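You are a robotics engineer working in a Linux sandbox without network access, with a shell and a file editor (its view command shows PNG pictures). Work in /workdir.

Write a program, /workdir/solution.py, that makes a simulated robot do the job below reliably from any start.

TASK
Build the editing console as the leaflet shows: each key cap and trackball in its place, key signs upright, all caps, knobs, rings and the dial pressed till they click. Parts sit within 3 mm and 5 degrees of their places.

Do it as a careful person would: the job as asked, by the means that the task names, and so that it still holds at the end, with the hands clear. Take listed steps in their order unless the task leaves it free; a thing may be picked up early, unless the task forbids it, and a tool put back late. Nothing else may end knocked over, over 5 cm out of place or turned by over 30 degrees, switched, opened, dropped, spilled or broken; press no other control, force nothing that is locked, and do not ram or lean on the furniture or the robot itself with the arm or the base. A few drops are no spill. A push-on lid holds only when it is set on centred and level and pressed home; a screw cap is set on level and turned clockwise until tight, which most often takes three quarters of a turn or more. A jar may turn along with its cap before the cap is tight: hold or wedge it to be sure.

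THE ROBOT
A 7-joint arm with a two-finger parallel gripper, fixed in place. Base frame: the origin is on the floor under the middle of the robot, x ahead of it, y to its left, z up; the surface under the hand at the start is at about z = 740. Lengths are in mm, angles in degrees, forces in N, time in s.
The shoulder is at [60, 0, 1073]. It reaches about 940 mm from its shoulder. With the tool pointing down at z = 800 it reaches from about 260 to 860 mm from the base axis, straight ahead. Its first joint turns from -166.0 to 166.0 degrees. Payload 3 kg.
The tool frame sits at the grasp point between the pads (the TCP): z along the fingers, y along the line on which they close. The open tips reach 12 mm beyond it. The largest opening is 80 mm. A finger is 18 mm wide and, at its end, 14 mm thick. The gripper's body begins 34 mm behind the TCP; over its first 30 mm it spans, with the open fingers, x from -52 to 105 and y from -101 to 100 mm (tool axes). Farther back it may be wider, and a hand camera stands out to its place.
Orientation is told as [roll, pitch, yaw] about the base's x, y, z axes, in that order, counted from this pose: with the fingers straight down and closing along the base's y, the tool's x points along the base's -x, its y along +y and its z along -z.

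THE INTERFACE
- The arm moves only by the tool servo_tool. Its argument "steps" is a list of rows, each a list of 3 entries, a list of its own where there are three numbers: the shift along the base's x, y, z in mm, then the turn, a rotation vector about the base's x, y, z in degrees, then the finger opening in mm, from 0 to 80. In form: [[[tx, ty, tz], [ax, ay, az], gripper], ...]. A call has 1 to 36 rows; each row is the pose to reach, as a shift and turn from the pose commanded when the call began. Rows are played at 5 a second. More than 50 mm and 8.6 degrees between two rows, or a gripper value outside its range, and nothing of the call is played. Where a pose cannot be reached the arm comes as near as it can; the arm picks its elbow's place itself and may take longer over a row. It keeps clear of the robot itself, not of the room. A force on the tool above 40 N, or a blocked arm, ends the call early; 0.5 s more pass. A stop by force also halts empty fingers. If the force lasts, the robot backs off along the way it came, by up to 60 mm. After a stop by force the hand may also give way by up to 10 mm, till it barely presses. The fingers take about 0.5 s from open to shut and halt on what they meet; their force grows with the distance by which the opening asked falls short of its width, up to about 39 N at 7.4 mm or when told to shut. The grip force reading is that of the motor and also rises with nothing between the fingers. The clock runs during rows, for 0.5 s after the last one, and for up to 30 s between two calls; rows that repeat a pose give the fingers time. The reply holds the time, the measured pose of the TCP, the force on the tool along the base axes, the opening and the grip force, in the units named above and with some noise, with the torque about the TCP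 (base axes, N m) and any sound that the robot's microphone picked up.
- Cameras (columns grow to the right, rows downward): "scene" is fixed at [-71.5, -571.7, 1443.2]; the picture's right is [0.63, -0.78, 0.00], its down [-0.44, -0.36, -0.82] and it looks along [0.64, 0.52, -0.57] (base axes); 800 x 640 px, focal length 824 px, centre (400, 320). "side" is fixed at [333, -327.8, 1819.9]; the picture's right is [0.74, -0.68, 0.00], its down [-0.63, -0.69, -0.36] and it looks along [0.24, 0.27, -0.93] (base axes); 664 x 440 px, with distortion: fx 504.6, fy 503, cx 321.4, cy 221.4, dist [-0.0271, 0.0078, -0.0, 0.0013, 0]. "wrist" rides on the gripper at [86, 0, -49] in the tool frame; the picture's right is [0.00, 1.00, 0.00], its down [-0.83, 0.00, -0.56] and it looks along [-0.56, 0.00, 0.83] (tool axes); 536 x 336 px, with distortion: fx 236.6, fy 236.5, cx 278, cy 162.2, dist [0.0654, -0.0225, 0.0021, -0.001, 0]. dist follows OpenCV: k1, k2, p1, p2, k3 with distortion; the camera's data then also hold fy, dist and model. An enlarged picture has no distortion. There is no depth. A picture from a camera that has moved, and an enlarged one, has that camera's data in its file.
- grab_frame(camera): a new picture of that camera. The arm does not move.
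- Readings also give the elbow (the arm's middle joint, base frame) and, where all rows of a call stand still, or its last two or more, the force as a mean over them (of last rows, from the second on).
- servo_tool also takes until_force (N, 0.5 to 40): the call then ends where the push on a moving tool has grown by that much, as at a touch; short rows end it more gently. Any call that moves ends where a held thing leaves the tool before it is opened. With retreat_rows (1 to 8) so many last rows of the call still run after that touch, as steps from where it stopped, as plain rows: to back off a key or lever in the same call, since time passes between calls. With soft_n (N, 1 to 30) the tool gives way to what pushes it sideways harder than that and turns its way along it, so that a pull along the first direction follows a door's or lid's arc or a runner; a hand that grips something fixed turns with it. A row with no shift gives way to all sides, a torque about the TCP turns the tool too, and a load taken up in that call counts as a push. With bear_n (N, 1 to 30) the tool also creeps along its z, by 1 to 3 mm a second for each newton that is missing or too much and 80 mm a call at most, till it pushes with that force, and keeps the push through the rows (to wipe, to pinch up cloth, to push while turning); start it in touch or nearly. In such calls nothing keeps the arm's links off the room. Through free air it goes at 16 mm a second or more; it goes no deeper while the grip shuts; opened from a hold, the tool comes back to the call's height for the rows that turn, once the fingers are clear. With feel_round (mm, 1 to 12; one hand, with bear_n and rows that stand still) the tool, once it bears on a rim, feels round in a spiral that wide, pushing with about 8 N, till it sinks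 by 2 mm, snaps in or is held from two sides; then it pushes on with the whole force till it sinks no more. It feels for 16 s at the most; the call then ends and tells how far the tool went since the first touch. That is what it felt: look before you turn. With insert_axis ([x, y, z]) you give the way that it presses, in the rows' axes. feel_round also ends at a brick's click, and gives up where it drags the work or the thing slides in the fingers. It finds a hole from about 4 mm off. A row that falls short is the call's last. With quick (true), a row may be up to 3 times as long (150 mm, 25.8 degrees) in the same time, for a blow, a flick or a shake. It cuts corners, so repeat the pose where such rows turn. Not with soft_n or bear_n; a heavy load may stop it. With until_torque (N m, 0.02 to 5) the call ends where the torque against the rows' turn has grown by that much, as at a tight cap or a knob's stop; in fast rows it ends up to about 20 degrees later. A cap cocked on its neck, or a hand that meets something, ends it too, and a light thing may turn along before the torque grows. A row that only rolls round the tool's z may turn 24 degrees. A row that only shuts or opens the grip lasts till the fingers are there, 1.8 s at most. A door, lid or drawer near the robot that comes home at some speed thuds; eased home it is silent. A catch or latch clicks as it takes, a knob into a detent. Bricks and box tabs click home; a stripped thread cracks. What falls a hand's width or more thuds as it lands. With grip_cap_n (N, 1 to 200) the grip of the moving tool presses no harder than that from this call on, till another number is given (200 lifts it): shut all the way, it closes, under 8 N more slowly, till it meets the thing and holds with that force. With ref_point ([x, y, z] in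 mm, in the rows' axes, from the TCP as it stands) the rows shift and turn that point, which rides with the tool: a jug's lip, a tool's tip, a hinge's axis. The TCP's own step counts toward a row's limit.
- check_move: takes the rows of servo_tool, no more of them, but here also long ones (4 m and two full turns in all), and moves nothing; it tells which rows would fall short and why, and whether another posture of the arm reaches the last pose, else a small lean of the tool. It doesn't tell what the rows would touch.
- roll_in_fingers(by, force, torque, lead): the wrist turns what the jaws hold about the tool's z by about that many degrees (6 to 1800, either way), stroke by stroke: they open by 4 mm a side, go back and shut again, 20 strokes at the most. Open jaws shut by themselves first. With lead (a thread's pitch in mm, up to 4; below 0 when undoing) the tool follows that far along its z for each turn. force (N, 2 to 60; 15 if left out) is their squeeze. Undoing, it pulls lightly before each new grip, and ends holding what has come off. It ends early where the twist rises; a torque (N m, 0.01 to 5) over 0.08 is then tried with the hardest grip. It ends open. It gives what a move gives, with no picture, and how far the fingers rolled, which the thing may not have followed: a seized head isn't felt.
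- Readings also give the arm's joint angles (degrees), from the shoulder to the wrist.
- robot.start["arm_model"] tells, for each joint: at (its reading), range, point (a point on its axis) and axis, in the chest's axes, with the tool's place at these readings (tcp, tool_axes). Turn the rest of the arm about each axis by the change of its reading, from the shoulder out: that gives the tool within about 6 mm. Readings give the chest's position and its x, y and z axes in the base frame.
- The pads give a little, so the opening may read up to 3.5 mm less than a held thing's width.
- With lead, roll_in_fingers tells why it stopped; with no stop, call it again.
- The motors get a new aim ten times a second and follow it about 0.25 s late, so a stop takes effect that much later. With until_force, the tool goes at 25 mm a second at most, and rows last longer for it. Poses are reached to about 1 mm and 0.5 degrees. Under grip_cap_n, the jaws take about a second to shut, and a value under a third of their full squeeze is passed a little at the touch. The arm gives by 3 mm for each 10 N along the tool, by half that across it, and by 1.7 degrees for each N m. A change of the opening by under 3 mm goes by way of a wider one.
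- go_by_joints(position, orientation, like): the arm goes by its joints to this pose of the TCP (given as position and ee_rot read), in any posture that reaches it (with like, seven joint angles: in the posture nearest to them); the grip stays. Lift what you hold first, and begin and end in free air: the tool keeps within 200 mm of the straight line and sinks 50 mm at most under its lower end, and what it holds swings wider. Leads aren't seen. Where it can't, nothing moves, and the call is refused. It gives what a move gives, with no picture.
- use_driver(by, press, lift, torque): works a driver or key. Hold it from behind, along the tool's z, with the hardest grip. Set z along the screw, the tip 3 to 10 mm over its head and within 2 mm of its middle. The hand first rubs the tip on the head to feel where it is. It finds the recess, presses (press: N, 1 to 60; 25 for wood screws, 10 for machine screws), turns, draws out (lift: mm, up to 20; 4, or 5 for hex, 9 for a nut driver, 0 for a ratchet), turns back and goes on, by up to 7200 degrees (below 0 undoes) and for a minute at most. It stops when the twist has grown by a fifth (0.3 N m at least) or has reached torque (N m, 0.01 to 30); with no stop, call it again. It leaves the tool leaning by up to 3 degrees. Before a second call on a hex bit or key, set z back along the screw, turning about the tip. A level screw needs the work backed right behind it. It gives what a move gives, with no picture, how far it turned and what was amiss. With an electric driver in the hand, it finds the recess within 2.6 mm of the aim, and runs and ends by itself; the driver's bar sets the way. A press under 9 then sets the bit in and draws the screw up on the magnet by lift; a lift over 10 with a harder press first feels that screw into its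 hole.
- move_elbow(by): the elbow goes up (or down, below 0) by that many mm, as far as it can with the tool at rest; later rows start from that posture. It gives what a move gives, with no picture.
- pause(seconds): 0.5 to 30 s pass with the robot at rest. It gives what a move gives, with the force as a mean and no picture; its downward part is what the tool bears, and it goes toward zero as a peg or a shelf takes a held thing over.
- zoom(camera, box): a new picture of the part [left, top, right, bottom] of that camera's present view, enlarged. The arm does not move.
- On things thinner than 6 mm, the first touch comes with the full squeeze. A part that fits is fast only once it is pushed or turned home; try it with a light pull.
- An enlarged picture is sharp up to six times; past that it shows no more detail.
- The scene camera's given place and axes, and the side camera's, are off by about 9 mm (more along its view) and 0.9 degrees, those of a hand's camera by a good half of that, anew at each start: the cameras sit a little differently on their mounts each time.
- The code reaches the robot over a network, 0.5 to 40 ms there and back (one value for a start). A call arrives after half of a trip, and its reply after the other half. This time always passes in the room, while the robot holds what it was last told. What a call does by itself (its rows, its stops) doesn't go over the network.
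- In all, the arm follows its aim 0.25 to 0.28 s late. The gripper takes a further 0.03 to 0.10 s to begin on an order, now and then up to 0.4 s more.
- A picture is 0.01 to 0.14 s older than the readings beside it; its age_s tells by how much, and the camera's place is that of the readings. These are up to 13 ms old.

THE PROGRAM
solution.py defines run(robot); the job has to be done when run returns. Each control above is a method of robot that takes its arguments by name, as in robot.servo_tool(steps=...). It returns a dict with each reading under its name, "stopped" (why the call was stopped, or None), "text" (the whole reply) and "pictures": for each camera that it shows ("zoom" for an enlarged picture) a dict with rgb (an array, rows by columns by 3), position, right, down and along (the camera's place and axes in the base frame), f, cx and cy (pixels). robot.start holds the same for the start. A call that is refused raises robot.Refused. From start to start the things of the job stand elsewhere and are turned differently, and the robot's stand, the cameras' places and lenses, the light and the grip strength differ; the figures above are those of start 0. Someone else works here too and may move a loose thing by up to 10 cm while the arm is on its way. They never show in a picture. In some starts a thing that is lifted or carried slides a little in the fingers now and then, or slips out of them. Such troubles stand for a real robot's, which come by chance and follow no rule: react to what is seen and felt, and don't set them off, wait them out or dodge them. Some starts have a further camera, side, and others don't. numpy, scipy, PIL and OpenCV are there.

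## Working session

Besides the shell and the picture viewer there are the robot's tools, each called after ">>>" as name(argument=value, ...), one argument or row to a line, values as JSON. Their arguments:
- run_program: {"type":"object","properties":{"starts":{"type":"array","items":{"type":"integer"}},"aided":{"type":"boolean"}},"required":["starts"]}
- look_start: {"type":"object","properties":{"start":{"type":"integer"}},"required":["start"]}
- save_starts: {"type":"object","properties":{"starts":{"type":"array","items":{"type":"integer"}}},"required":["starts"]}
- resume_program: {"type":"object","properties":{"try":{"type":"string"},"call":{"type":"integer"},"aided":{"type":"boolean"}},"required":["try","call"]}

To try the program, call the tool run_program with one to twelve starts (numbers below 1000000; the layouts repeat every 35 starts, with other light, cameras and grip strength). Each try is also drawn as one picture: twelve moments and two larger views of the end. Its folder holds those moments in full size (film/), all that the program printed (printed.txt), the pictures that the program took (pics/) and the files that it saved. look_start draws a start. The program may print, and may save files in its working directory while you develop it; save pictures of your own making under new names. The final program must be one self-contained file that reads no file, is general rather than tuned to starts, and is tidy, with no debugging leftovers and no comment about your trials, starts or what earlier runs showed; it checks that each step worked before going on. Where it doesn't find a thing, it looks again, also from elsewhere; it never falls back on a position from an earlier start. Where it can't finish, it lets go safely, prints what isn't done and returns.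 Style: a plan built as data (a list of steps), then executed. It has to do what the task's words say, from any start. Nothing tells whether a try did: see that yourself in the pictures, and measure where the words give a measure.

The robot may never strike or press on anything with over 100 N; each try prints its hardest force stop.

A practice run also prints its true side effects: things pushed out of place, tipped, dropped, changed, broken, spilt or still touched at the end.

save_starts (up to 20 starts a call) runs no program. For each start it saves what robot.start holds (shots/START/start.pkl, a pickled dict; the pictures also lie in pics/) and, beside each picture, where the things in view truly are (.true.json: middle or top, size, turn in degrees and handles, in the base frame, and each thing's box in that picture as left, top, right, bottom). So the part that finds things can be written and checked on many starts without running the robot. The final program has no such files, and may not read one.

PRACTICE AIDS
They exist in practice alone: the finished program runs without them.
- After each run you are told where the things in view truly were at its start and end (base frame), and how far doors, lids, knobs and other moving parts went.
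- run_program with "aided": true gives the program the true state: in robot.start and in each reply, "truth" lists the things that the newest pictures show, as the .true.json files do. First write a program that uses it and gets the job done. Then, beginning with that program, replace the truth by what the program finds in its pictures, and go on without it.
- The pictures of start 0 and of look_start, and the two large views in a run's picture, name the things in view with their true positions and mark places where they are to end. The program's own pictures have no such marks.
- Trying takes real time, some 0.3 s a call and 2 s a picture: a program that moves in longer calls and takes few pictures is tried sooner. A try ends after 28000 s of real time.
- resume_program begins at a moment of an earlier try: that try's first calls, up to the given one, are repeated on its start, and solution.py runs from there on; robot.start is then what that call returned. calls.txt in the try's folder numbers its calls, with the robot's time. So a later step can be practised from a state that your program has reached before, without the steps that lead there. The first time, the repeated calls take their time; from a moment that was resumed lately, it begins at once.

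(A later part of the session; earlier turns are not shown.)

>>> run_program(
  starts=[56],
  aided=true,
)

```text
start 56: the program ran to its end; ended at 186 s after 131 calls; force stops 0; side effects: none; picture: runs/030_start56/film.png
truly, at the start (base frame, mm): black trackball middle [689.0, -403.0, 757.0], turned -151.0 degrees; grey trackball middle [805.0, -66.0, 766.0], turned -123.0 degrees; white trackball middle [507.0, -65.0, 757.0], turned 166.0 degrees; green key cap middle [751.0, 264.0, 755.0], turned 107.0 degrees; red key cap middle [652.0, 303.0, 755.0], turned 110.0 degrees; yellow key cap middle [828.0, 133.0, 755.0], turned 53.0 degrees; blue key cap middle [761.0, 209.0, 755.0], turned 180.0 degrees; purple key cap middle [483.0, 307.0, 746.0], turned 21.0 degrees; brown key cap middle [823.0, 2.0, 755.0], turned -127.0 degrees; orange key cap middle [823.0, 52.0, 755.0], turned -92.0 degrees; white key cap middle [546.0, 235.0, 751.0], turned 1.0 degrees; teal key cap middle [598.0, 205.0, 755.0], turned -53.0 degrees; pink key cap middle [444.0, 146.0, 746.0], turned 17.0 degrees; silver ball ring middle [805.0, -347.0, 756.0], turned 142.0 degrees; silver ball ring middle [711.0, -332.0, 756.0], turned 0.0 degrees; silver ball ring middle [448.0, -362.0, 747.0], turned 92.0 degrees
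truly, at the end (base frame, mm): black trackball middle [689.0, -403.0, 757.0], turned -151.0 degrees; grey trackball middle [805.0, -66.0, 766.0], turned -123.0 degrees; white trackball middle [404.0, -49.0, 757.0], turned -18.0 degrees; green key cap middle [751.0, 264.0, 755.0], turned 107.0 degrees; red key cap middle [652.0, 303.0, 755.0], turned 110.0 degrees; yellow key cap middle [828.0, 133.0, 755.0], turned 53.0 degrees; blue key cap middle [761.0, 209.0, 755.0], turned 180.0 degrees; purple key cap middle [483.0, 307.0, 746.0], turned 21.0 degrees; brown key cap middle [823.0, 2.0, 755.0], turned -127.0 degrees; orange key cap middle [823.0, 52.0, 755.0], turned -92.0 degrees; white key cap middle [546.0, 235.0, 751.0], turned 1.0 degrees; teal key cap middle [598.0, 205.0, 755.0], turned -53.0 degrees; pink key cap middle [444.0, 146.0, 746.0], turned 17.0 degrees; silver ball ring middle [805.0, -347.0, 756.0], turned 142.0 degrees; silver ball ring middle [711.0, -332.0, 756.0], turned 0.0 degrees; silver ball ring middle [448.0, -362.0, 747.0], turned 92.0 degrees
8 (-7, -140, 86) released near y -113.6 -> [  -7. -113.   54.]
16 (-7, -140, 86) released near y -87.2 -> [ -5. -68.  54.]
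24 (-7, -140, 86) released near y -60.80000000000001 -> [ -5. -14.  54.]
8 (-260, -250, 86) released near y -223.6 -> [-257. -224.   17.]
16 (-260, -250, 86) released near y -197.2 -> [-257. -178.   17.]
24 (-260, -250, 86) released near y -170.8 -> [-257. -124.   17.]
34 (-260, -250, 86) released near y -137.8 -> [-261.  -18.   17.]
real 228 cpu 10
```

```bash
cd /workdir && ls && wc -l src/*
```

```text
ana.py
ba.py
base.py
build.py
c2.py
conf.py
devlog.py
dv.py
ed.py
ev.sh
faces.pkl
frames.pkl
idt.py
lg.sh
lib.py
m2.py
m3.py
meas.py
mont.py
p1.py
pics
rg.py
runs
s1.py
shots
solution.py
spots.pkl
src
start0
t_common.py
t_drop.py
t_e1.py
t_e2.py
t_e3.py
t_job.py
t_job2.py
t_look.py
t_meas.py
t_pull.py
t_roll.py
t_survey.py
trk.py
v
  145 src/a_base.py
  165 src/b_arm.py
  172 src/c_view.py
  179 src/d_console.py
  116 src/e_shapes.py
   97 src/f_fit.py
   87 src/g_bench.py
  115 src/h_looks.py
  171 src/i_search.py
  210 src/j_hand.py
  191 src/k_eyes.py
  253 src/l_job.py
 1901 total
```

```bash
cd /workdir && cat src/a_base.py src/b_arm.py src/k_eyes.py
```

```text
"""Builds the editing console: key caps, knobs, trackballs, ball rings, shuttle ring and dial.

All planning is done in the bench frame: its origin lies on the table under the middle of the console,
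x points from the console's front to its back, y to its left and z up. Lengths are in mm, angles in degrees.
A pose is a 4 x 4 matrix.
"""
import contextlib
import copy
import heapq
import itertools
from collections import Counter
from dataclasses import dataclass, field
from functools import cache, cached_property

import cv2
import numpy as np
from scipy.ndimage import gaussian_filter1d
from scipy.optimize import least_squares
from scipy.spatial.transform import Rotation

# ---------------------------------------------------------------- the kit

TABLE_HEIGHT = 740.0
BOARD_TOP = 9.0
PANEL_TOP = 37.1
WELL_FLOOR = 26.8
BOARD = (-110.0, 180.0, -350.0, 350.0)
NEXT_BOARD = (-110.0, 180.0, 380.0, 1100.0)
CONSOLE = (-95.0, 95.0, -160.0, 160.0)
KEY_COLOURS = ("green", "red", "yellow", "blue", "purple", "brown", "orange", "white", "teal", "pink")
STEMS = np.array([(x, y) for x in (71.0, 29.0) for y in (135.0, 99.0, 63.0, 27.0, -9.0)])
KNOB_SHAFTS = ((50.0, -60.0), (50.0, -120.0))
SOCKETS = ((-48.0, 117.0), (-48.0, 43.0), (-48.0, -31.0))
JOG_SHAFT = (-48.0, -114.0)
COLOUR_BARS = np.c_[STEMS - (14.75, 0.0), np.full(10, PANEL_TOP)]


# ---------------------------------------------------------------- the plan

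@dataclass(frozen=True)
class Step:
    part: str
    place: tuple  # where the part's middle belongs
    push: float  # the force with which it is pressed home; 0 for a part that is only laid in

    @property
    def aim(self):
        """Where the fingers take the part; one that is laid in is let go just above its place."""
        return np.add(self.place, (0.0, 0.0, 0.0 if self.push else 4.5))


PLAN = [
    *(Step(f"{colour} cap", (*stem, 47.2), 15.0) for colour, stem in zip(KEY_COLOURS, STEMS)),
    *(Step("knob", (*shaft, 48.4), 20.0) for shaft in KNOB_SHAFTS),
    *(Step(f"{shade} ball", (*socket, 43.8), 0.0) for shade, socket in zip(("black", "grey", "white"), SOCKETS)),
    *(Step("ball ring", (*socket, 44.5), 15.0) for socket in SOCKETS),
    Step("shuttle ring", (*JOG_SHAFT, 44.1), 15.0),
    Step("dial", (*JOG_SHAFT, 53.8), 21.0),
]

# ---------------------------------------------------------------- geometry

UP = np.array([0.0, 0.0, 1.0])
TOOL_DOWN = np.diag([-1.0, 1.0, -1.0])


def turn(vector):
    """The rotation matrix of a rotation vector."""
    return cv2.Rodrigues(np.radians(np.asarray(vector, float)))[0]


def turn_z(angle):
    return turn((0.0, 0.0, angle))


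def turn_vector(rotation):
    return Rotation.from_matrix(rotation).as_rotvec(degrees=True)


def pose_of(position=(0.0, 0.0, 0.0), rotation=np.eye(3)):
    pose = np.eye(4)
    pose[:3, :3], pose[:3, 3] = rotation, position
    return pose


def inverse(pose):
    return pose_of(-pose[:3, :3].T @ pose[:3, 3], pose[:3, :3].T)


def apply(pose, points):
    return np.asarray(points, float) @ pose[:3, :3].T + pose[:3, 3]


def shifted(pose, shift):
    return pose_of(pose[:3, 3] + shift, pose[:3, :3])


def length(vectors):
    return np.sqrt(np.sum(np.square(vectors), axis=-1))


def unit(vectors):
    return np.asarray(vectors, float) / (length(vectors)[..., None] + 1e-12)


def heading(vector):
    return np.degrees(np.arctan2(vector[1], vector[0]))


def angle_between(one, other):
    return np.degrees(np.arccos(np.clip(unit(one) @ unit(other), -1.0, 1.0)))


def wrapped(angle, lowest=-180.0):
    return (angle - lowest) % 360.0 + lowest


def lean_of(axis):
    """The level rotation vector that turns the vertical into this axis."""
    angle = np.degrees(np.arccos(np.clip(axis[2], -1.0, 1.0)))
    return angle * unit((-axis[1], axis[0] + 1e-9, 0.0))


def lean_and_yaw(rotation):
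    """Splits a tool orientation into turn(lean) @ turn_z(yaw) @ TOOL_DOWN."""
    lean = lean_of(-rotation[:, 2])
    return lean, heading(-turn(-lean) @ rotation[:, 0])


def tool_rotation(yaw, lean=(0.0, 0.0, 0.0)):
    return turn(lean) @ turn_z(yaw) @ TOOL_DOWN


def grid(xs, ys, z):
    """Points of a level plane, indexed by x and y."""
    x, y = np.meshgrid(xs, ys, indexing="ij")
    return np.stack([x, y, np.broadcast_to(z, x.shape)], axis=-1)


def within(rectangle, points, margin=0.0):
    x0, x1, y0, y1 = rectangle[:4]
    x, y = points[..., 0], points[..., 1]
    return (x > x0 - margin) & (x < x1 + margin) & (y > y0 - margin) & (y < y1 + margin)


# ---------------------------------------------------------------- the arm

class Trouble(Exception):
    """Something did not go as planned; the step may be tried again."""


class Missing(Trouble):
    """A search of the whole bench did not turn up a part."""


class Arm:
    """Moves the tool between poses of the working frame."""

    ROW_SHIFT, ROW_TURN, ROWS = 46.0, 8.2, 36
    WRIST_REACH = 714.0
    ROLL_RANGE = (-108.0, 198.0)

    def __init__(self, robot):
        self.robot = robot
        self.reply = robot.start
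        self.frame = pose_of((0.0, 0.0, TABLE_HEIGHT))
        self.base_shoulder = np.add(robot.start["chest position"], robot.start["arm_model"]["point"][0])
        self.opening = 80.0
        self.clicks = 0  # how many parts were heard to snap in, less those heard to pop off again

    @property
    def base_pose(self):
        rotation = Rotation.from_euler("xyz", self.reply["ee_rot"], degrees=True).as_matrix()
        return pose_of(self.reply["position"], rotation @ TOOL_DOWN)

    @property
    def pose(self):
        return inverse(self.frame) @ self.base_pose

    @property
    def width(self):
        return self.reply["grip_width"]

    @property
    def twist(self):
        """How far the upper arm is turned about its length."""
        return abs(self.reply["joint angles"][2])

    @property
    def shoulder(self):
        return apply(inverse(self.frame), self.base_shoulder)

    def yaw_of(self, pose):
        """The tool's yaw, counted so that the last joint passes no stop between any two such values."""
        return wrapped(lean_and_yaw(pose[:3, :3])[1], heading(pose[:3, 3] - self.shoulder) - 135.0)

    def spare_reach(self, pose):
        """By how much the arm could stretch further at this pose; below 0 if it cannot take the pose."""
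        span = apply(pose, (0.0, 0.0, -207.0)) - self.shoulder
        local = span @ pose[:3, :3]
        roll = wrapped(-heading((-local[0], local[1])), -135.0)
        nearest = 230.0 + 190.0 * max(0.0, unit(span[:2]) @ pose[:2, 2])
        if not self.ROLL_RANGE[0] < roll < self.ROLL_RANGE[1] or length(span[:2]) < nearest:
            return -100.0
        return self.WRIST_REACH - np.hypot(length(local[:2]) - 88.0, local[2])

    def strain(self, pose):
        """A cost for a pose at which the arm is nearly stretched out or folded up."""
        spare = self.spare_reach(pose)
        return max(0.0, 0.3 * (25.0 - spare), 0.15 * (spare - 360.0))

    def between(self, start, end, stride=ROW_SHIFT):
        """Poses from one pose to another, a row apart."""
        leans = [lean_and_yaw(pose[:3, :3])[0] for pose in (start, end)]
        yaws = [self.yaw_of(pose) for pose in (start, end)]
        shift = end[:3, 3] - start[:3, 3]
        for count in itertools.count(max(1, int(np.ceil(length(shift) / stride)),
                                         int(abs(yaws[1] - yaws[0]) / self.ROW_TURN))):
            poses = [pose_of(start[:3, 3] + t * shift,
                             tool_rotation((1 - t) * yaws[0] + t * yaws[1], (1 - t) * leans[0] + t * leans[1]))
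                     for t in np.linspace(0.0, 1.0, count + 1)]
            turns = turn_vector(np.array([b[:3, :3] @ a[:3, :3].T for a, b in zip(poses, poses[1:])]))
            if length(turns).max() <= self.ROW_TURN:
                return poses[1:]

    def through(self, waypoints, stride=ROW_SHIFT):
        waypoints = [self.pose, *waypoints]
        return [pose for a, b in zip(waypoints, waypoints[1:]) for pose in self.between(a, b, stride)]

    def rows(self, poses, origin):
        """The poses as shifts and turns from the origin; the turns run on smoothly past half a turn."""
        axes = self.frame[:3, :3]
        rows, swing = [], np.zeros(3)
        for pose in poses:
            short = turn_vector(pose[:3, :3] @ origin[:3, :3].T)
            long = short - 360.0 * unit(short)
            swing = short if length(short - swing) <= length(long - swing) else long
            rows.append([(axes @ (pose[:3, 3] - origin[:3, 3])).tolist(), (axes @ swing).tolist(), float(self.opening)])
        return rows

    def reaches(self, poses):
        """Whether the joints can follow these poses."""
        every = -(-len(poses) // self.ROWS)
        rows = self.rows(poses, self.pose)[::-every][::-1]
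        return "would fall short" not in self.robot.check_move(steps=rows)["text"]

    def send(self, rows, **options):
        self.reply = self.robot.servo_tool(steps=rows, **options)
        heard = str(self.reply.get("heard", ""))
        self.clicks += heard.count("snap") - heard.count("pop")
        if "left the tool" in str(self.reply["stopped"]):
            raise Trouble("the part slipped out of the fingers")
        return not self.reply["stopped"] and "out of reach" not in self.reply["text"]

    def play(self, poses, **options):
        """Plays the poses as rows. Returns whether the arm got to the end."""
        origin = self.pose
        while poses:
            rows = self.rows(poses[:self.ROWS], origin)
            count = int(np.argmax([length(row[1]) > 170.0 for row in rows])) or len(rows)
            if not self.send(rows[:count], **options):
                return False
            origin, poses = poses[count - 1], poses[count:]
        return True

    def move(self, *waypoints, stride=ROW_SHIFT):
        """Goes through free air. Returns whether the joints could follow."""
        poses = self.through(waypoints, stride)
        arrived = self.play(poses + poses[-1:])
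        if self.reply["stopped"]:
            raise Trouble(f"the arm was {self.reply['stopped']}")
        return arrived

    def feel(self, *waypoints, force, stride=3.5):
        """Goes slowly and halts at a push of this force. Returns whether it halted."""
        return not self.play(self.through(waypoints, stride), until_force=force)

    def settle(self, pose):
        """Goes a short way and makes up for the play in the joints."""
        for _ in range(3):
            self.move(pose, stride=12.0)
            if length(self.pose[:2, 3] - pose[:2, 3]) < 0.8:
                break

    def bear(self, force, count, **options):
        """Pushes straight down with a force, for a count of rows."""
        self.play([self.pose] * count, bear_n=force, insert_axis=[0.0, 0.0, -1.0], **options)

    def grip(self, opening, rise=0.0):
        self.opening = opening
        self.play([shifted(self.pose, rise * UP)])

    def raise_elbow(self):
        """Left alone, the elbow sinks to one side until the shoulder runs into its stops."""
        if self.twist > 25.0:
            self.reply = self.robot.move_elbow(by=200.0)

    def untwist(self):
        """Brings a shoulder that has turned over back round, high above the bench."""
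        if self.twist > 80.0:
            middle = (self.shoulder - 450.0 * unit(self.shoulder * (1, 1, 0))) * (1, 1, 0) + 330.0 * UP
            self.move(shifted(self.pose, (330.0 - self.pose[2, 3]) * UP),
                      pose_of(middle, tool_rotation(heading(-self.shoulder))))
            bearing = float(heading(self.base_pose[:3, 3] - self.base_shoulder))
            with contextlib.suppress(self.robot.Refused):
                self.reply = self.robot.go_by_joints(position=self.reply["position"], orientation=self.reply["ee_rot"],
                                                     like=[bearing, 0.0, 0.0, 120.0, 0.0, 60.0, 0.0])
            DEBUG("UNTWIST", self.twist)


# ---------------------------------------------------------------- moving about and looking

CUBE = np.array(list(itertools.product((-1.0, 1.0), repeat=3)))
MAIN_AREAS = [(x, x + 185.0, y, y + 280.0) for k, x in enumerate((-300.0, -115.0, 70.0))
              for y in (-420.0, -140.0, 140.0)[::(-1) ** k]]
OUTER_AREAS = [(255.0, 400.0, 270.0, 470.0), (-300.0, -115.0, 420.0, 660.0), (-115.0, 70.0, 400.0, 480.0),
               (70.0, 255.0, 400.0, 480.0), *((-410.0, -300.0, y, y + 280.0) for y in (-420.0, -140.0, 140.0))]
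ALL_AREAS = MAIN_AREAS + OUTER_AREAS
HALF_AREAS = [(x0, x1, *ys) for x0, x1, y0, y1 in ALL_AREAS for ys in itertools.pairwise((y0, (y0 + y1) / 2, y1))]
SURVEY_HEIGHT = 390.0


class Scout:
    """Takes the hand about the bench and keeps track of the parts."""

    def __init__(self, arm, camera):
        self.arm, self.camera = arm, camera
        self.parts = []
        self.last_seen = {}
        self.drift = np.eye(4)  # how far the console has slid on the bench

    @property
    def wanted(self):
        """The names of the parts that are yet to be fitted."""
        return Counter(step.part for step in PLAN) - Counter(part.name for part in self.parts if part.fitted)

    def planner(self, *spared):
        return Planner(self.arm, [part for part in self.parts if part not in spared])

    def travel(self, goal, opening=None, load=np.zeros((1, 3)), then=()):
        """Goes to a pose, if a way leads there and on to the further poses. Returns whether it went."""
        opening = self.arm.opening if opening is None else opening
        self.arm.untwist()
        planner = self.planner()
        for way in itertools.islice(planner.ways(goal, round(max(opening, self.arm.width)), load), 0, 8, 5):
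            poses = self.arm.through([*way, *then])
            easy = all(pose[2, 2] < -0.96 and self.arm.strain(pose) < 3.0 for pose in poses)
            if easy or self.arm.reaches(poses):
                self.arm.opening = opening
                arrived = self.arm.move(*way)
                self.arm.raise_elbow()
                return arrived
        return False

    def view(self, points):
        """A view of the points that knows what the fingers and the large things hide."""
        middle = self.arm.width / 2 + 12.0
        fingers = [(self.arm.pose @ pose_of((0.0, y, -14.0)), np.array((9.5, 10.2, 26.5))) for y in (-middle, middle)]
        return self.camera.view(points, fingers + SCREENS)

    def look(self, place, radius, dislike):
        """A close view of a place, from the direction that is least disliked and quickly reached."""
        planner, start = self.planner(), self.arm.pose
        sideways = np.cross(unit((place - planner.shoulder) * (1, 1, 0)), UP)
        rays = [turn((side, -slant, 0.0)) @ UP for side in (-28.0, 0.0, 28.0) for slant in (12.0, 26.0, 40.0)]
        choices = []
        for swing, lean in itertools.product(range(-300, 301, 30), (0.0, 20.0, 35.0)):
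            rotation = tool_rotation(planner.yaw + swing, lean * sideways)
            if abs(self.arm.yaw_of(pose_of(place, rotation)) - planner.yaw - swing) > 1.0:
                continue
            for ray, distance in itertools.product(rays, (200.0, 260.0, 330.0)):
                direction = -rotation @ ray
                tool = self.camera.tool_pose(place + distance * direction, rotation)
                effort = max(abs(swing) / 8.0, length(tool[:3, 3] - start[:3, 3]) / 45.0)
                effort += self.arm.strain(tool) + 0.2 * lean
                choices.append((effort + 0.07 * distance + dislike(direction), tool, direction))
        for _, tool, direction in sorted(choices, key=lambda choice: choice[0]):
            sight = place + np.arange(45.0, 200.0, 15.0)[:, None] * direction
            if (tool[2, 3] >= HOVER and self.arm.spare_reach(tool) > 10.0 and BARE_BENCH.clearance(sight, 15.0) >= 15.0
                    and planner.room(tool, 80.0, ROOMY) >= 0.0 and self.travel(tool, 80.0)):
                return self.view(place + 0.8 * radius * CUBE)
        raise Trouble("the camera cannot get a view of the place")

    def look_twice(self, place, radius):
        first = self.look(place, radius, lambda direction: 0.3 * abs(angle_between(direction, UP) - 38.0))
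        return [first, self.look(place, radius, lambda direction: 0.05 * angle_between(direction, UP)
                                 + 0.5 * max(0.0, 48.0 - angle_between(direction, first.eye - place)))]

    def survey(self, area, sought=None, height=SURVEY_HEIGHT):
        """Looks at a rectangle of the bench from two sides and brings the list of parts in it up to date."""
        x0, x1, y0, y1 = area
        middle = np.array(((x0 + x1) / 2, (y0 + y1) / 2, 15.0))
        views = []
        for side in sorted((-135.0, 135.0), key=lambda y: abs(middle[1] + y - self.arm.pose[1, 3])):
            eye = np.array((0.8 * middle[0] - 100.0, 0.95 * middle[1] + side, height))
            outward = unit((eye - self.arm.shoulder) * (1, 1, 0))
            for shift in sorted(range(-300, 301, 20), key=abs):
                pitch = 24.0 - heading((height - 10.0, middle[0] - eye[0] - shift * outward[0]))
                tool = self.camera.tool_pose(eye + shift * outward, tool_rotation(0.0, (0.0, pitch, 0.0)))
                if self.arm.spare_reach(tool) > 10.0 and self.travel(tool, 80.0):
                    views.append(self.view(grid((x0 - 28.0, x1 + 28.0), (y0 - 28.0, y1 + 28.0), 15.0)))
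                    break
        if len(views) < 2:
            return
        obstacles = Obstacles([part for part in self.parts if part.fitted])
        spotted = [thing for thing in spot_parts(views, area, obstacles, sought and PARTS[sought][0])
                   if sought in thing.misfits or not within(CONSOLE, thing.place)]
        DEBUG("survey", area, len(spotted), KEEP("survey", area, views))
        kept = [part for part in self.parts if part.fitted or not within(area, part.place)
                or (part.name and min(support(part.shape, part.pose, view) for view in views) > 0.3)]
        self.parts = []
        for thing in sorted(kept + spotted, reverse=True, key=lambda t: (t.fitted, bool(t.name), credit(t))):
            rival = next((other for other in self.parts if overlap(thing, other)), None)
            if thing.fitted or rival is None:
                self.parts.append(thing)
            elif not rival.name:
                rival.misfits = {name: misfit + 1.0 for name, misfit in thing.misfits.items()} | rival.misfits

    def examine(self, thing, sought=""):
        """Looks closely at a supposed part. Returns the part that is there, named and measured, or None."""
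        reach = thing.shape.span + 12.0
        views = self.look_twice(thing.place, reach)
        self.parts.remove(thing)
        obstacles = Obstacles([part for part in self.parts if part.name and not overlap(part, thing)])
        part = recognise(thing, views, obstacles, self.wanted)
        DEBUG("examine", SAY(thing), "->", SAY(part), KEEP("examine", thing, views))
        if part is None:
            return None
        part.name = sought
        sure = identify(part, views, self.wanted)
        for face in (part.pose[:3, 2], -part.pose[:3, 2]):
            if not sure and face[2] > -0.6:
                views.append(self.look(part.place, reach, lambda direction: 0.6 * angle_between(direction, face)))
                part.pose = (pin_down(part, views, obstacles) or part).pose
                sure = identify(part, views, self.wanted)
        DEBUG("is", SAY(part), sure, len(views), KEEP("identify", part, views))
        if not (sure or abs(part.pose[2, 2]) < 0.6 or part.support > 0.7) or part.misfits[part.name] > 3.0:
            return None
        self.note(part)
        return part

    def note(self, part):
        self.parts = [other for other in self.parts if other.fitted or not overlap(part, other)] + [part]
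        self.last_seen[part.name] = part.place

    def glance(self, part):
        """The part as one view from where the hand is shows it near its supposed pose, or None."""
        view = self.view(part.place + (part.shape.span + 6.0) * CUBE)
        seen = fit(part.shape, part.pose, [view], reaches=(2.0, 1.5, 1.0, 0.7, 0.5),
                   freedom=(1, 1, 0, 0, 0, part.shape is not BALL))
        DEBUG("sees", part.name, seen.place - part.place, angle_between(seen.pose[:3, 0], part.pose[:3, 0]), seen.support, KEEP("sees", part, [view]))
        if seen.support < 0.35 or length(seen.place - part.place) > 2.5:
            return None
        seen.name = part.name
        identify(seen, [view], self.wanted)
        return seen

    def sits_at(self, part, step, high=2.0):
        """Whether the step's part is centred on its place, the right way round, and at most so high above it."""
        pose = inverse(self.drift @ pose_of(step.place)) @ part.pose
        return (part.name == step.part and length(pose[:2, 3]) < 2.5 and -2.5 < pose[2, 3] < high
                and (part.shape is BALL or pose[2, 2] > 0.98) and (part.shape is not CAP or abs(heading(pose[:, 0])) < 4.0))

    def track_console(self):
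        view = self.look(COLOUR_BARS.mean(axis=0), 115.0, lambda direction: angle_between(direction, (-0.3, 0.0, 1.0)))
        drift = console_drift(view, self.drift)
        DEBUG("drift", None if drift is None else (drift[:2, 3], heading(drift[:, 0])), KEEP("drift", None, [view]))
        self.drift = self.drift if drift is None else drift

    def search(self, name, areas, thorough):
        """Surveys areas and examines suspects, outward from where the part was last seen, until it turns up."""
        cleared = []
        while True:
            loose = [part for part in self.parts if not part.fitted and part not in cleared]
            suspects = [part for part in loose if part.name in ("", name) and part.misfits.get(name, 9.0) < 3.0]
            if name not in self.last_seen:
                likeliest = max(suspects, key=lambda part: credit(part) - 0.2 * part.misfits[name], default=None)
                self.last_seen[name] = likeliest.place if likeliest else np.array((600.0, 600.0, 0.0))
            near = self.last_seen[name][:2]
            leads = [(length(near - part.place[:2]), part) for part in (loose if thorough else suspects)]
            leads += [(length(near - np.clip(near, area[::2], area[1::2])) + 100.0, area) for area in areas]
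            if not leads:
                return None
            lead = min(leads, key=lambda entry: entry[0])[1]
            if lead in areas:
                areas = [area for area in areas if area != lead]
                self.survey(lead, name, height=290.0 if thorough else SURVEY_HEIGHT)
            elif (part := self.examine(lead, name)) and part.name == name:
                return part
            else:
                cleared.append(part)

    def find(self, name):
        """The loose part of this name, freshly measured."""
        part = self.search(name, ALL_AREAS, thorough=False) or self.search(name, HALF_AREAS, thorough=True)
        if part is None:
            raise Missing(f"the {name} was not found")
        self.parts = [other for other in self.parts if other.name or not within(CONSOLE, other.place)]
        return part
```

```bash
cd /workdir && cat src/l_job.py
```

```text
# ---------------------------------------------------------------- handling parts

APPROACH = 32.0  # the last stretch down to a part or a place, which the hand covers slowly
TOUCH = 5.0
TRIES = 12


def same_pose(one, other):
    return length(one[:3, 3] - other[:3, 3]) < 8.0 and length(turn_vector(one[:3, :3] @ other[:3, :3].T)) < 14.0


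class Fitter:
    """Picks parts up, sets them down and fits them."""

    def __init__(self, scout):
        self.scout, self.arm = scout, scout.arm
        self.load = None  # the part in the fingers, with its pose in the tool frame
        self.square = False  # whether the load is held by its flanks
        self.failed_grasps = []
        self.doubted = np.zeros(3)  # a place where a part was missed at a glance, and was then looked at again
        self.console_shaken = False
        self.pressed = []  # the parts that have clicked into place, each with its step

    @property
    def clicked(self):
        """Whether there is a click for the part in work, besides one for each part before it."""
        return self.arm.clicks > len(self.pressed)

    def withdraw(self):
        pose = self.arm.pose
        if pose[2, 3] < HOVER:
            self.arm.move(backed_off(pose, max(HOVER + 3.0 - pose[2, 3], APPROACH)))

    def let_go(self, gap):
        """Opens the fingers and rises."""
        part, self.load = self.load, None
        part.pose = self.arm.pose @ part.pose
        self.scout.note(part)
        self.arm.grip(max(self.arm.width + 1.0, part.shape.width * self.square) + gap, rise=1.0)
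        self.withdraw()

    def approach(self, part, place):
        """Brings the open hand over the part. Returns the grasp, or None if the hand has room for none."""
        for grasp in self.scout.planner(part).grasps(part, place):
            if not any(same_pose(grasp.tool, tool) for tool in self.failed_grasps):
                if self.scout.travel(backed_off(grasp.tool, APPROACH), grasp.opening, then=[grasp.tool]):
                    return grasp
                self.failed_grasps.append(grasp.tool)
        return None

    def pick_up(self, part, place=None):
        """Takes the part, in a way that serves the place if it can. Returns False if there is no room to take it."""
        grasp = self.approach(part, place)
        if grasp is None:
            return False
        DEBUG("grasp", grasp.held[:3, 3], "pitch", pitch_of(grasp.held), lean_and_yaw(grasp.tool[:3, :3]), grasp.opening)
        self.arm.settle(backed_off(grasp.tool, 23.0))
        if length(part.place - self.doubted) > 3.0 and self.scout.glance(part) is None:
            self.doubted = part.place
            raise Trouble(f"the {part.name} has moved")
        self.failed_grasps.append(grasp.tool)
        if self.arm.feel(grasp.tool, force=TOUCH) and length(self.arm.pose[:3, 3] - grasp.tool[:3, 3]) > 3.0:
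            raise Trouble(f"the hand met something above the {part.name}")
        self.arm.grip(0.0)
        if not 8.0 < self.arm.width < grasp.opening - 2.0:
            self.arm.grip(grasp.opening)
            raise Trouble(f"the fingers did not get hold of the {part.name}")
        self.failed_grasps.pop()
        self.scout.parts.remove(part)
        part.pose = pose_of(apply(inverse(self.arm.pose), part.place) * (1, 0, 1), grasp.held[:3, :3])
        self.load, self.square = part, grasp.square
        return True

    def measure_load(self):
        load = self.load
        if self.arm.width < 8.0:
            raise Trouble(f"the {load.name} has slipped out of the fingers")
        self.square = self.square and -4.8 < self.arm.width - load.shape.width < 1.5
        if self.square:
            view = self.scout.view(apply(self.arm.pose, load.place + (load.shape.span + 4.0) * CUBE))
            load.pose = pose_in_hand(load, view.seen_from(self.arm.pose))

    def set_aside(self, away_from=None):
        """Sets the load down on a free spot, as nearly upright as the hand can lean."""
        planner, load, start = self.scout.planner(), self.load, self.arm.pose
        pitch = landing(load.pose if self.square else inverse(start))[0]
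        for spot in planner.free_spots(load.shape, start[:3, 3], away_from):
            for tool in planner.set_downs(load, pitch, round(self.arm.width + 12.0), spot)[:2]:
                if self.scout.travel(shifted(tool, 20.0 * UP), load=load.skin, then=[tool]):
                    DEBUG("aside", spot, self.square, landing(load.pose), lean_and_yaw(tool[:3, :3]))
                    if not self.arm.feel(shifted(tool, 3.0 * UP), force=4.0):
                        self.arm.feel(shifted(tool, -2.0 * UP), force=3.0, stride=0.8)
                    self.let_go(9.0)
                    load.pose = shifted(load.pose, (spot[2] - load.skin[:, 2].min()) * UP)
                    return
        raise Trouble(f"there is no room to set the {load.name} down")

    def make_room(self, part):
        """Checks on the parts round one that cannot be taken, and moves the nearest of them away."""
        others = [other for other in self.scout.parts if other is not part and not other.fitted]
        for other in sorted(others, key=lambda other: other.distance(part.skin).min()):
            if other.distance(part.skin).min() > 110.0:
                break
            if other not in self.scout.parts or (other := self.scout.examine(other)) is None:
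                return
            if self.pick_up(other):
                self.set_aside(away_from=part.place)
                return
        self.failed_grasps.clear()
        raise Trouble(f"the hand cannot get at the {part.name}")

    def press(self, force):
        """Bears down, then eases off gently: a hand that springs back would pull the part off again."""
        self.arm.bear(force, 7)
        self.arm.bear(3.0, 3)

    def hover(self, step):
        """Brings the load over its place. Returns the tool pose that seats it, or None if it is not held fit for that."""
        load, planner = self.load, self.scout.planner()
        tool = planner.seating(load.shape, load.pose, step.aim) if self.square else None
        if tool is None or not self.scout.travel(shifted(tool, APPROACH * UP), load=load.skin, then=[tool]):
            return None
        self.measure_load()
        tool = self.scout.planner().seating(load.shape, load.pose, step.aim) if self.square else None
        if tool is not None and not same_pose(self.arm.pose, shifted(tool, APPROACH * UP)):
            self.arm.move(shifted(tool, APPROACH * UP))
        return None if tool is None else self.scout.drift @ tool

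    def insert(self, step):
        """Puts the load into its place and presses it. Returns whether it went in."""
        arm = self.arm
        if (tool := self.hover(step)) is None:
            return False
        arm.settle(shifted(tool, 15.0 * UP))
        arm.clicks = min(arm.clicks, len(self.pressed))
        arm.feel(shifted(tool, -3.0 * UP * bool(step.push)), force=TOUCH, stride=3.0)
        DEBUG("touch", arm.pose[:3, 3] - tool[:3, 3])
        if not step.push:
            return arm.pose[2, 3] < tool[2, 3] + 8.0
        if arm.pose[2, 3] > tool[2, 3] + 2.8:
            self.console_shaken = True
            arm.bear(9.0, 2, feel_round=4.0)
            DEBUG("FELT", arm.pose[:3, 3] - tool[:3, 3], arm.reply["stopped"])
        if self.clicked or arm.pose[2, 3] < tool[2, 3] + 4.5:
            self.press(step.push)
            DEBUG("pressed", self.clicked, arm.pose[:3, 3] - tool[:3, 3])
        return self.clicked or arm.pose[2, 3] < tool[2, 3] + 2.8

    def press_on(self, part, step):
        """Presses on a part with the fingertips. Returns whether it is as deep as only a click takes it."""
        opening = 42.0 if part.shape in RINGS else 0.0
        planner = self.scout.planner(part)
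        top = apply(self.scout.drift, step.place) + (part.shape.height / 2 + 12.0) * UP
        tools = [pose_of(top, tool_rotation(yaw)) for yaw in range(0, 360, 30)]
        for tool in sorted(tools, key=lambda tool: planner.awkwardness(tool, opening) + planner.turning(tool)):
            if self.scout.travel(shifted(tool, APPROACH * UP), opening, then=[tool]):
                self.arm.settle(shifted(tool, 15.0 * UP))
                self.console_shaken = True
                if self.arm.feel(shifted(tool, -4.0 * UP), force=TOUCH, stride=3.0):
                    self.press(step.push + 8.0)
                depth = tool[2, 3] - self.arm.pose[2, 3]
                DEBUG("PRESSED HOME", step.part, self.clicked, self.arm.pose[:3, 3] - tool[:3, 3])
                self.withdraw()
                return -0.8 < depth < 2.0
        return False

    def press_home(self, part, step):
        """Presses a part that sits on its place. If it is home and a click is still missing, that is another part's."""
        if self.press_on(part, step):
            for other, its_step in sorted(self.pressed, key=lambda entry: length(entry[0].place - part.place)):
                if not self.clicked:
                    self.press_on(other, its_step)
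            self.arm.clicks = len(self.pressed) + 1

    def attempt(self, step):
        """Brings a step nearer to its end. Returns whether it is done."""
        scout = self.scout
        if self.console_shaken:
            self.console_shaken = False
            scout.track_console()
        part = scout.find(step.part)
        if scout.sits_at(part, step, high=12.0 if step.push else 2.0):
            if step.push and not (self.clicked and scout.sits_at(part, step)):
                self.press_home(part, step)
                return False
        elif not self.pick_up(part, step.aim):
            self.make_room(part)
            return False
        elif not self.insert(step):
            self.set_aside()
            return False
        else:
            self.let_go(5.0)
            part.pose = scout.drift @ pose_of(step.place)
            seen = scout.glance(part)
            self.console_shaken |= seen is None or length(seen.place - part.place) > (0.9 if step.push else 2.0)
            if not (seen and scout.sits_at(seen, step) and (self.clicked or not step.push)):
                return False
        part.pose, part.fitted = pose_of(step.place), True
        if step.push:
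            self.pressed.append((part, step))
        return True

    def recover(self):
        """Leaves the hand empty and above the parts, whatever went wrong."""
        if self.load and self.arm.width > 8.0:
            with contextlib.suppress(Trouble):
                self.withdraw()
                self.set_aside()
        if self.load and self.arm.width > 8.0:
            self.arm.feel(shifted(self.arm.pose, -self.arm.pose[2, 3] * UP), force=4.0)
            self.let_go(9.0)
        if self.load:
            self.scout.last_seen[self.load.name], self.load = self.arm.pose[:3, 3], None
        self.withdraw()

    def carry_out(self, step):
        reason = f"the {step.part} would not go into its place"
        for _ in range(TRIES):
            try:
                if self.attempt(step):
                    del self.scout.last_seen[step.part]
                    return
                DEBUG("AGAIN", step.part)
            except Missing:
                raise
            except Trouble as trouble:
                DEBUG("TROUBLE", trouble)
                reason = str(trouble)
                self.recover()
        raise Trouble(reason)


def run(robot):
    cv2.setNumThreads(1)
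    arm = Arm(robot)
    scout = Scout(arm, HandCamera(arm))
    fitter = Fitter(scout)
    waiting = list(PLAN)
    try:
        find_console(arm, scout.camera)
        for area in MAIN_AREAS:
            scout.survey(area)
        while waiting:
            fitter.carry_out(waiting[0])
            DEBUG("DONE", waiting[0].part)
            waiting.pop(0)
    except (Trouble, robot.Refused) as trouble:
        print(f"Stopped: {trouble}. Not fitted: {', '.join(step.part for step in waiting)}.")
    else:
        print("The console is built.")
    with contextlib.suppress(Trouble, robot.Refused):
        arm.move(shifted(arm.pose, max(0.0, 220.0 - arm.pose[2, 3]) * UP))
```

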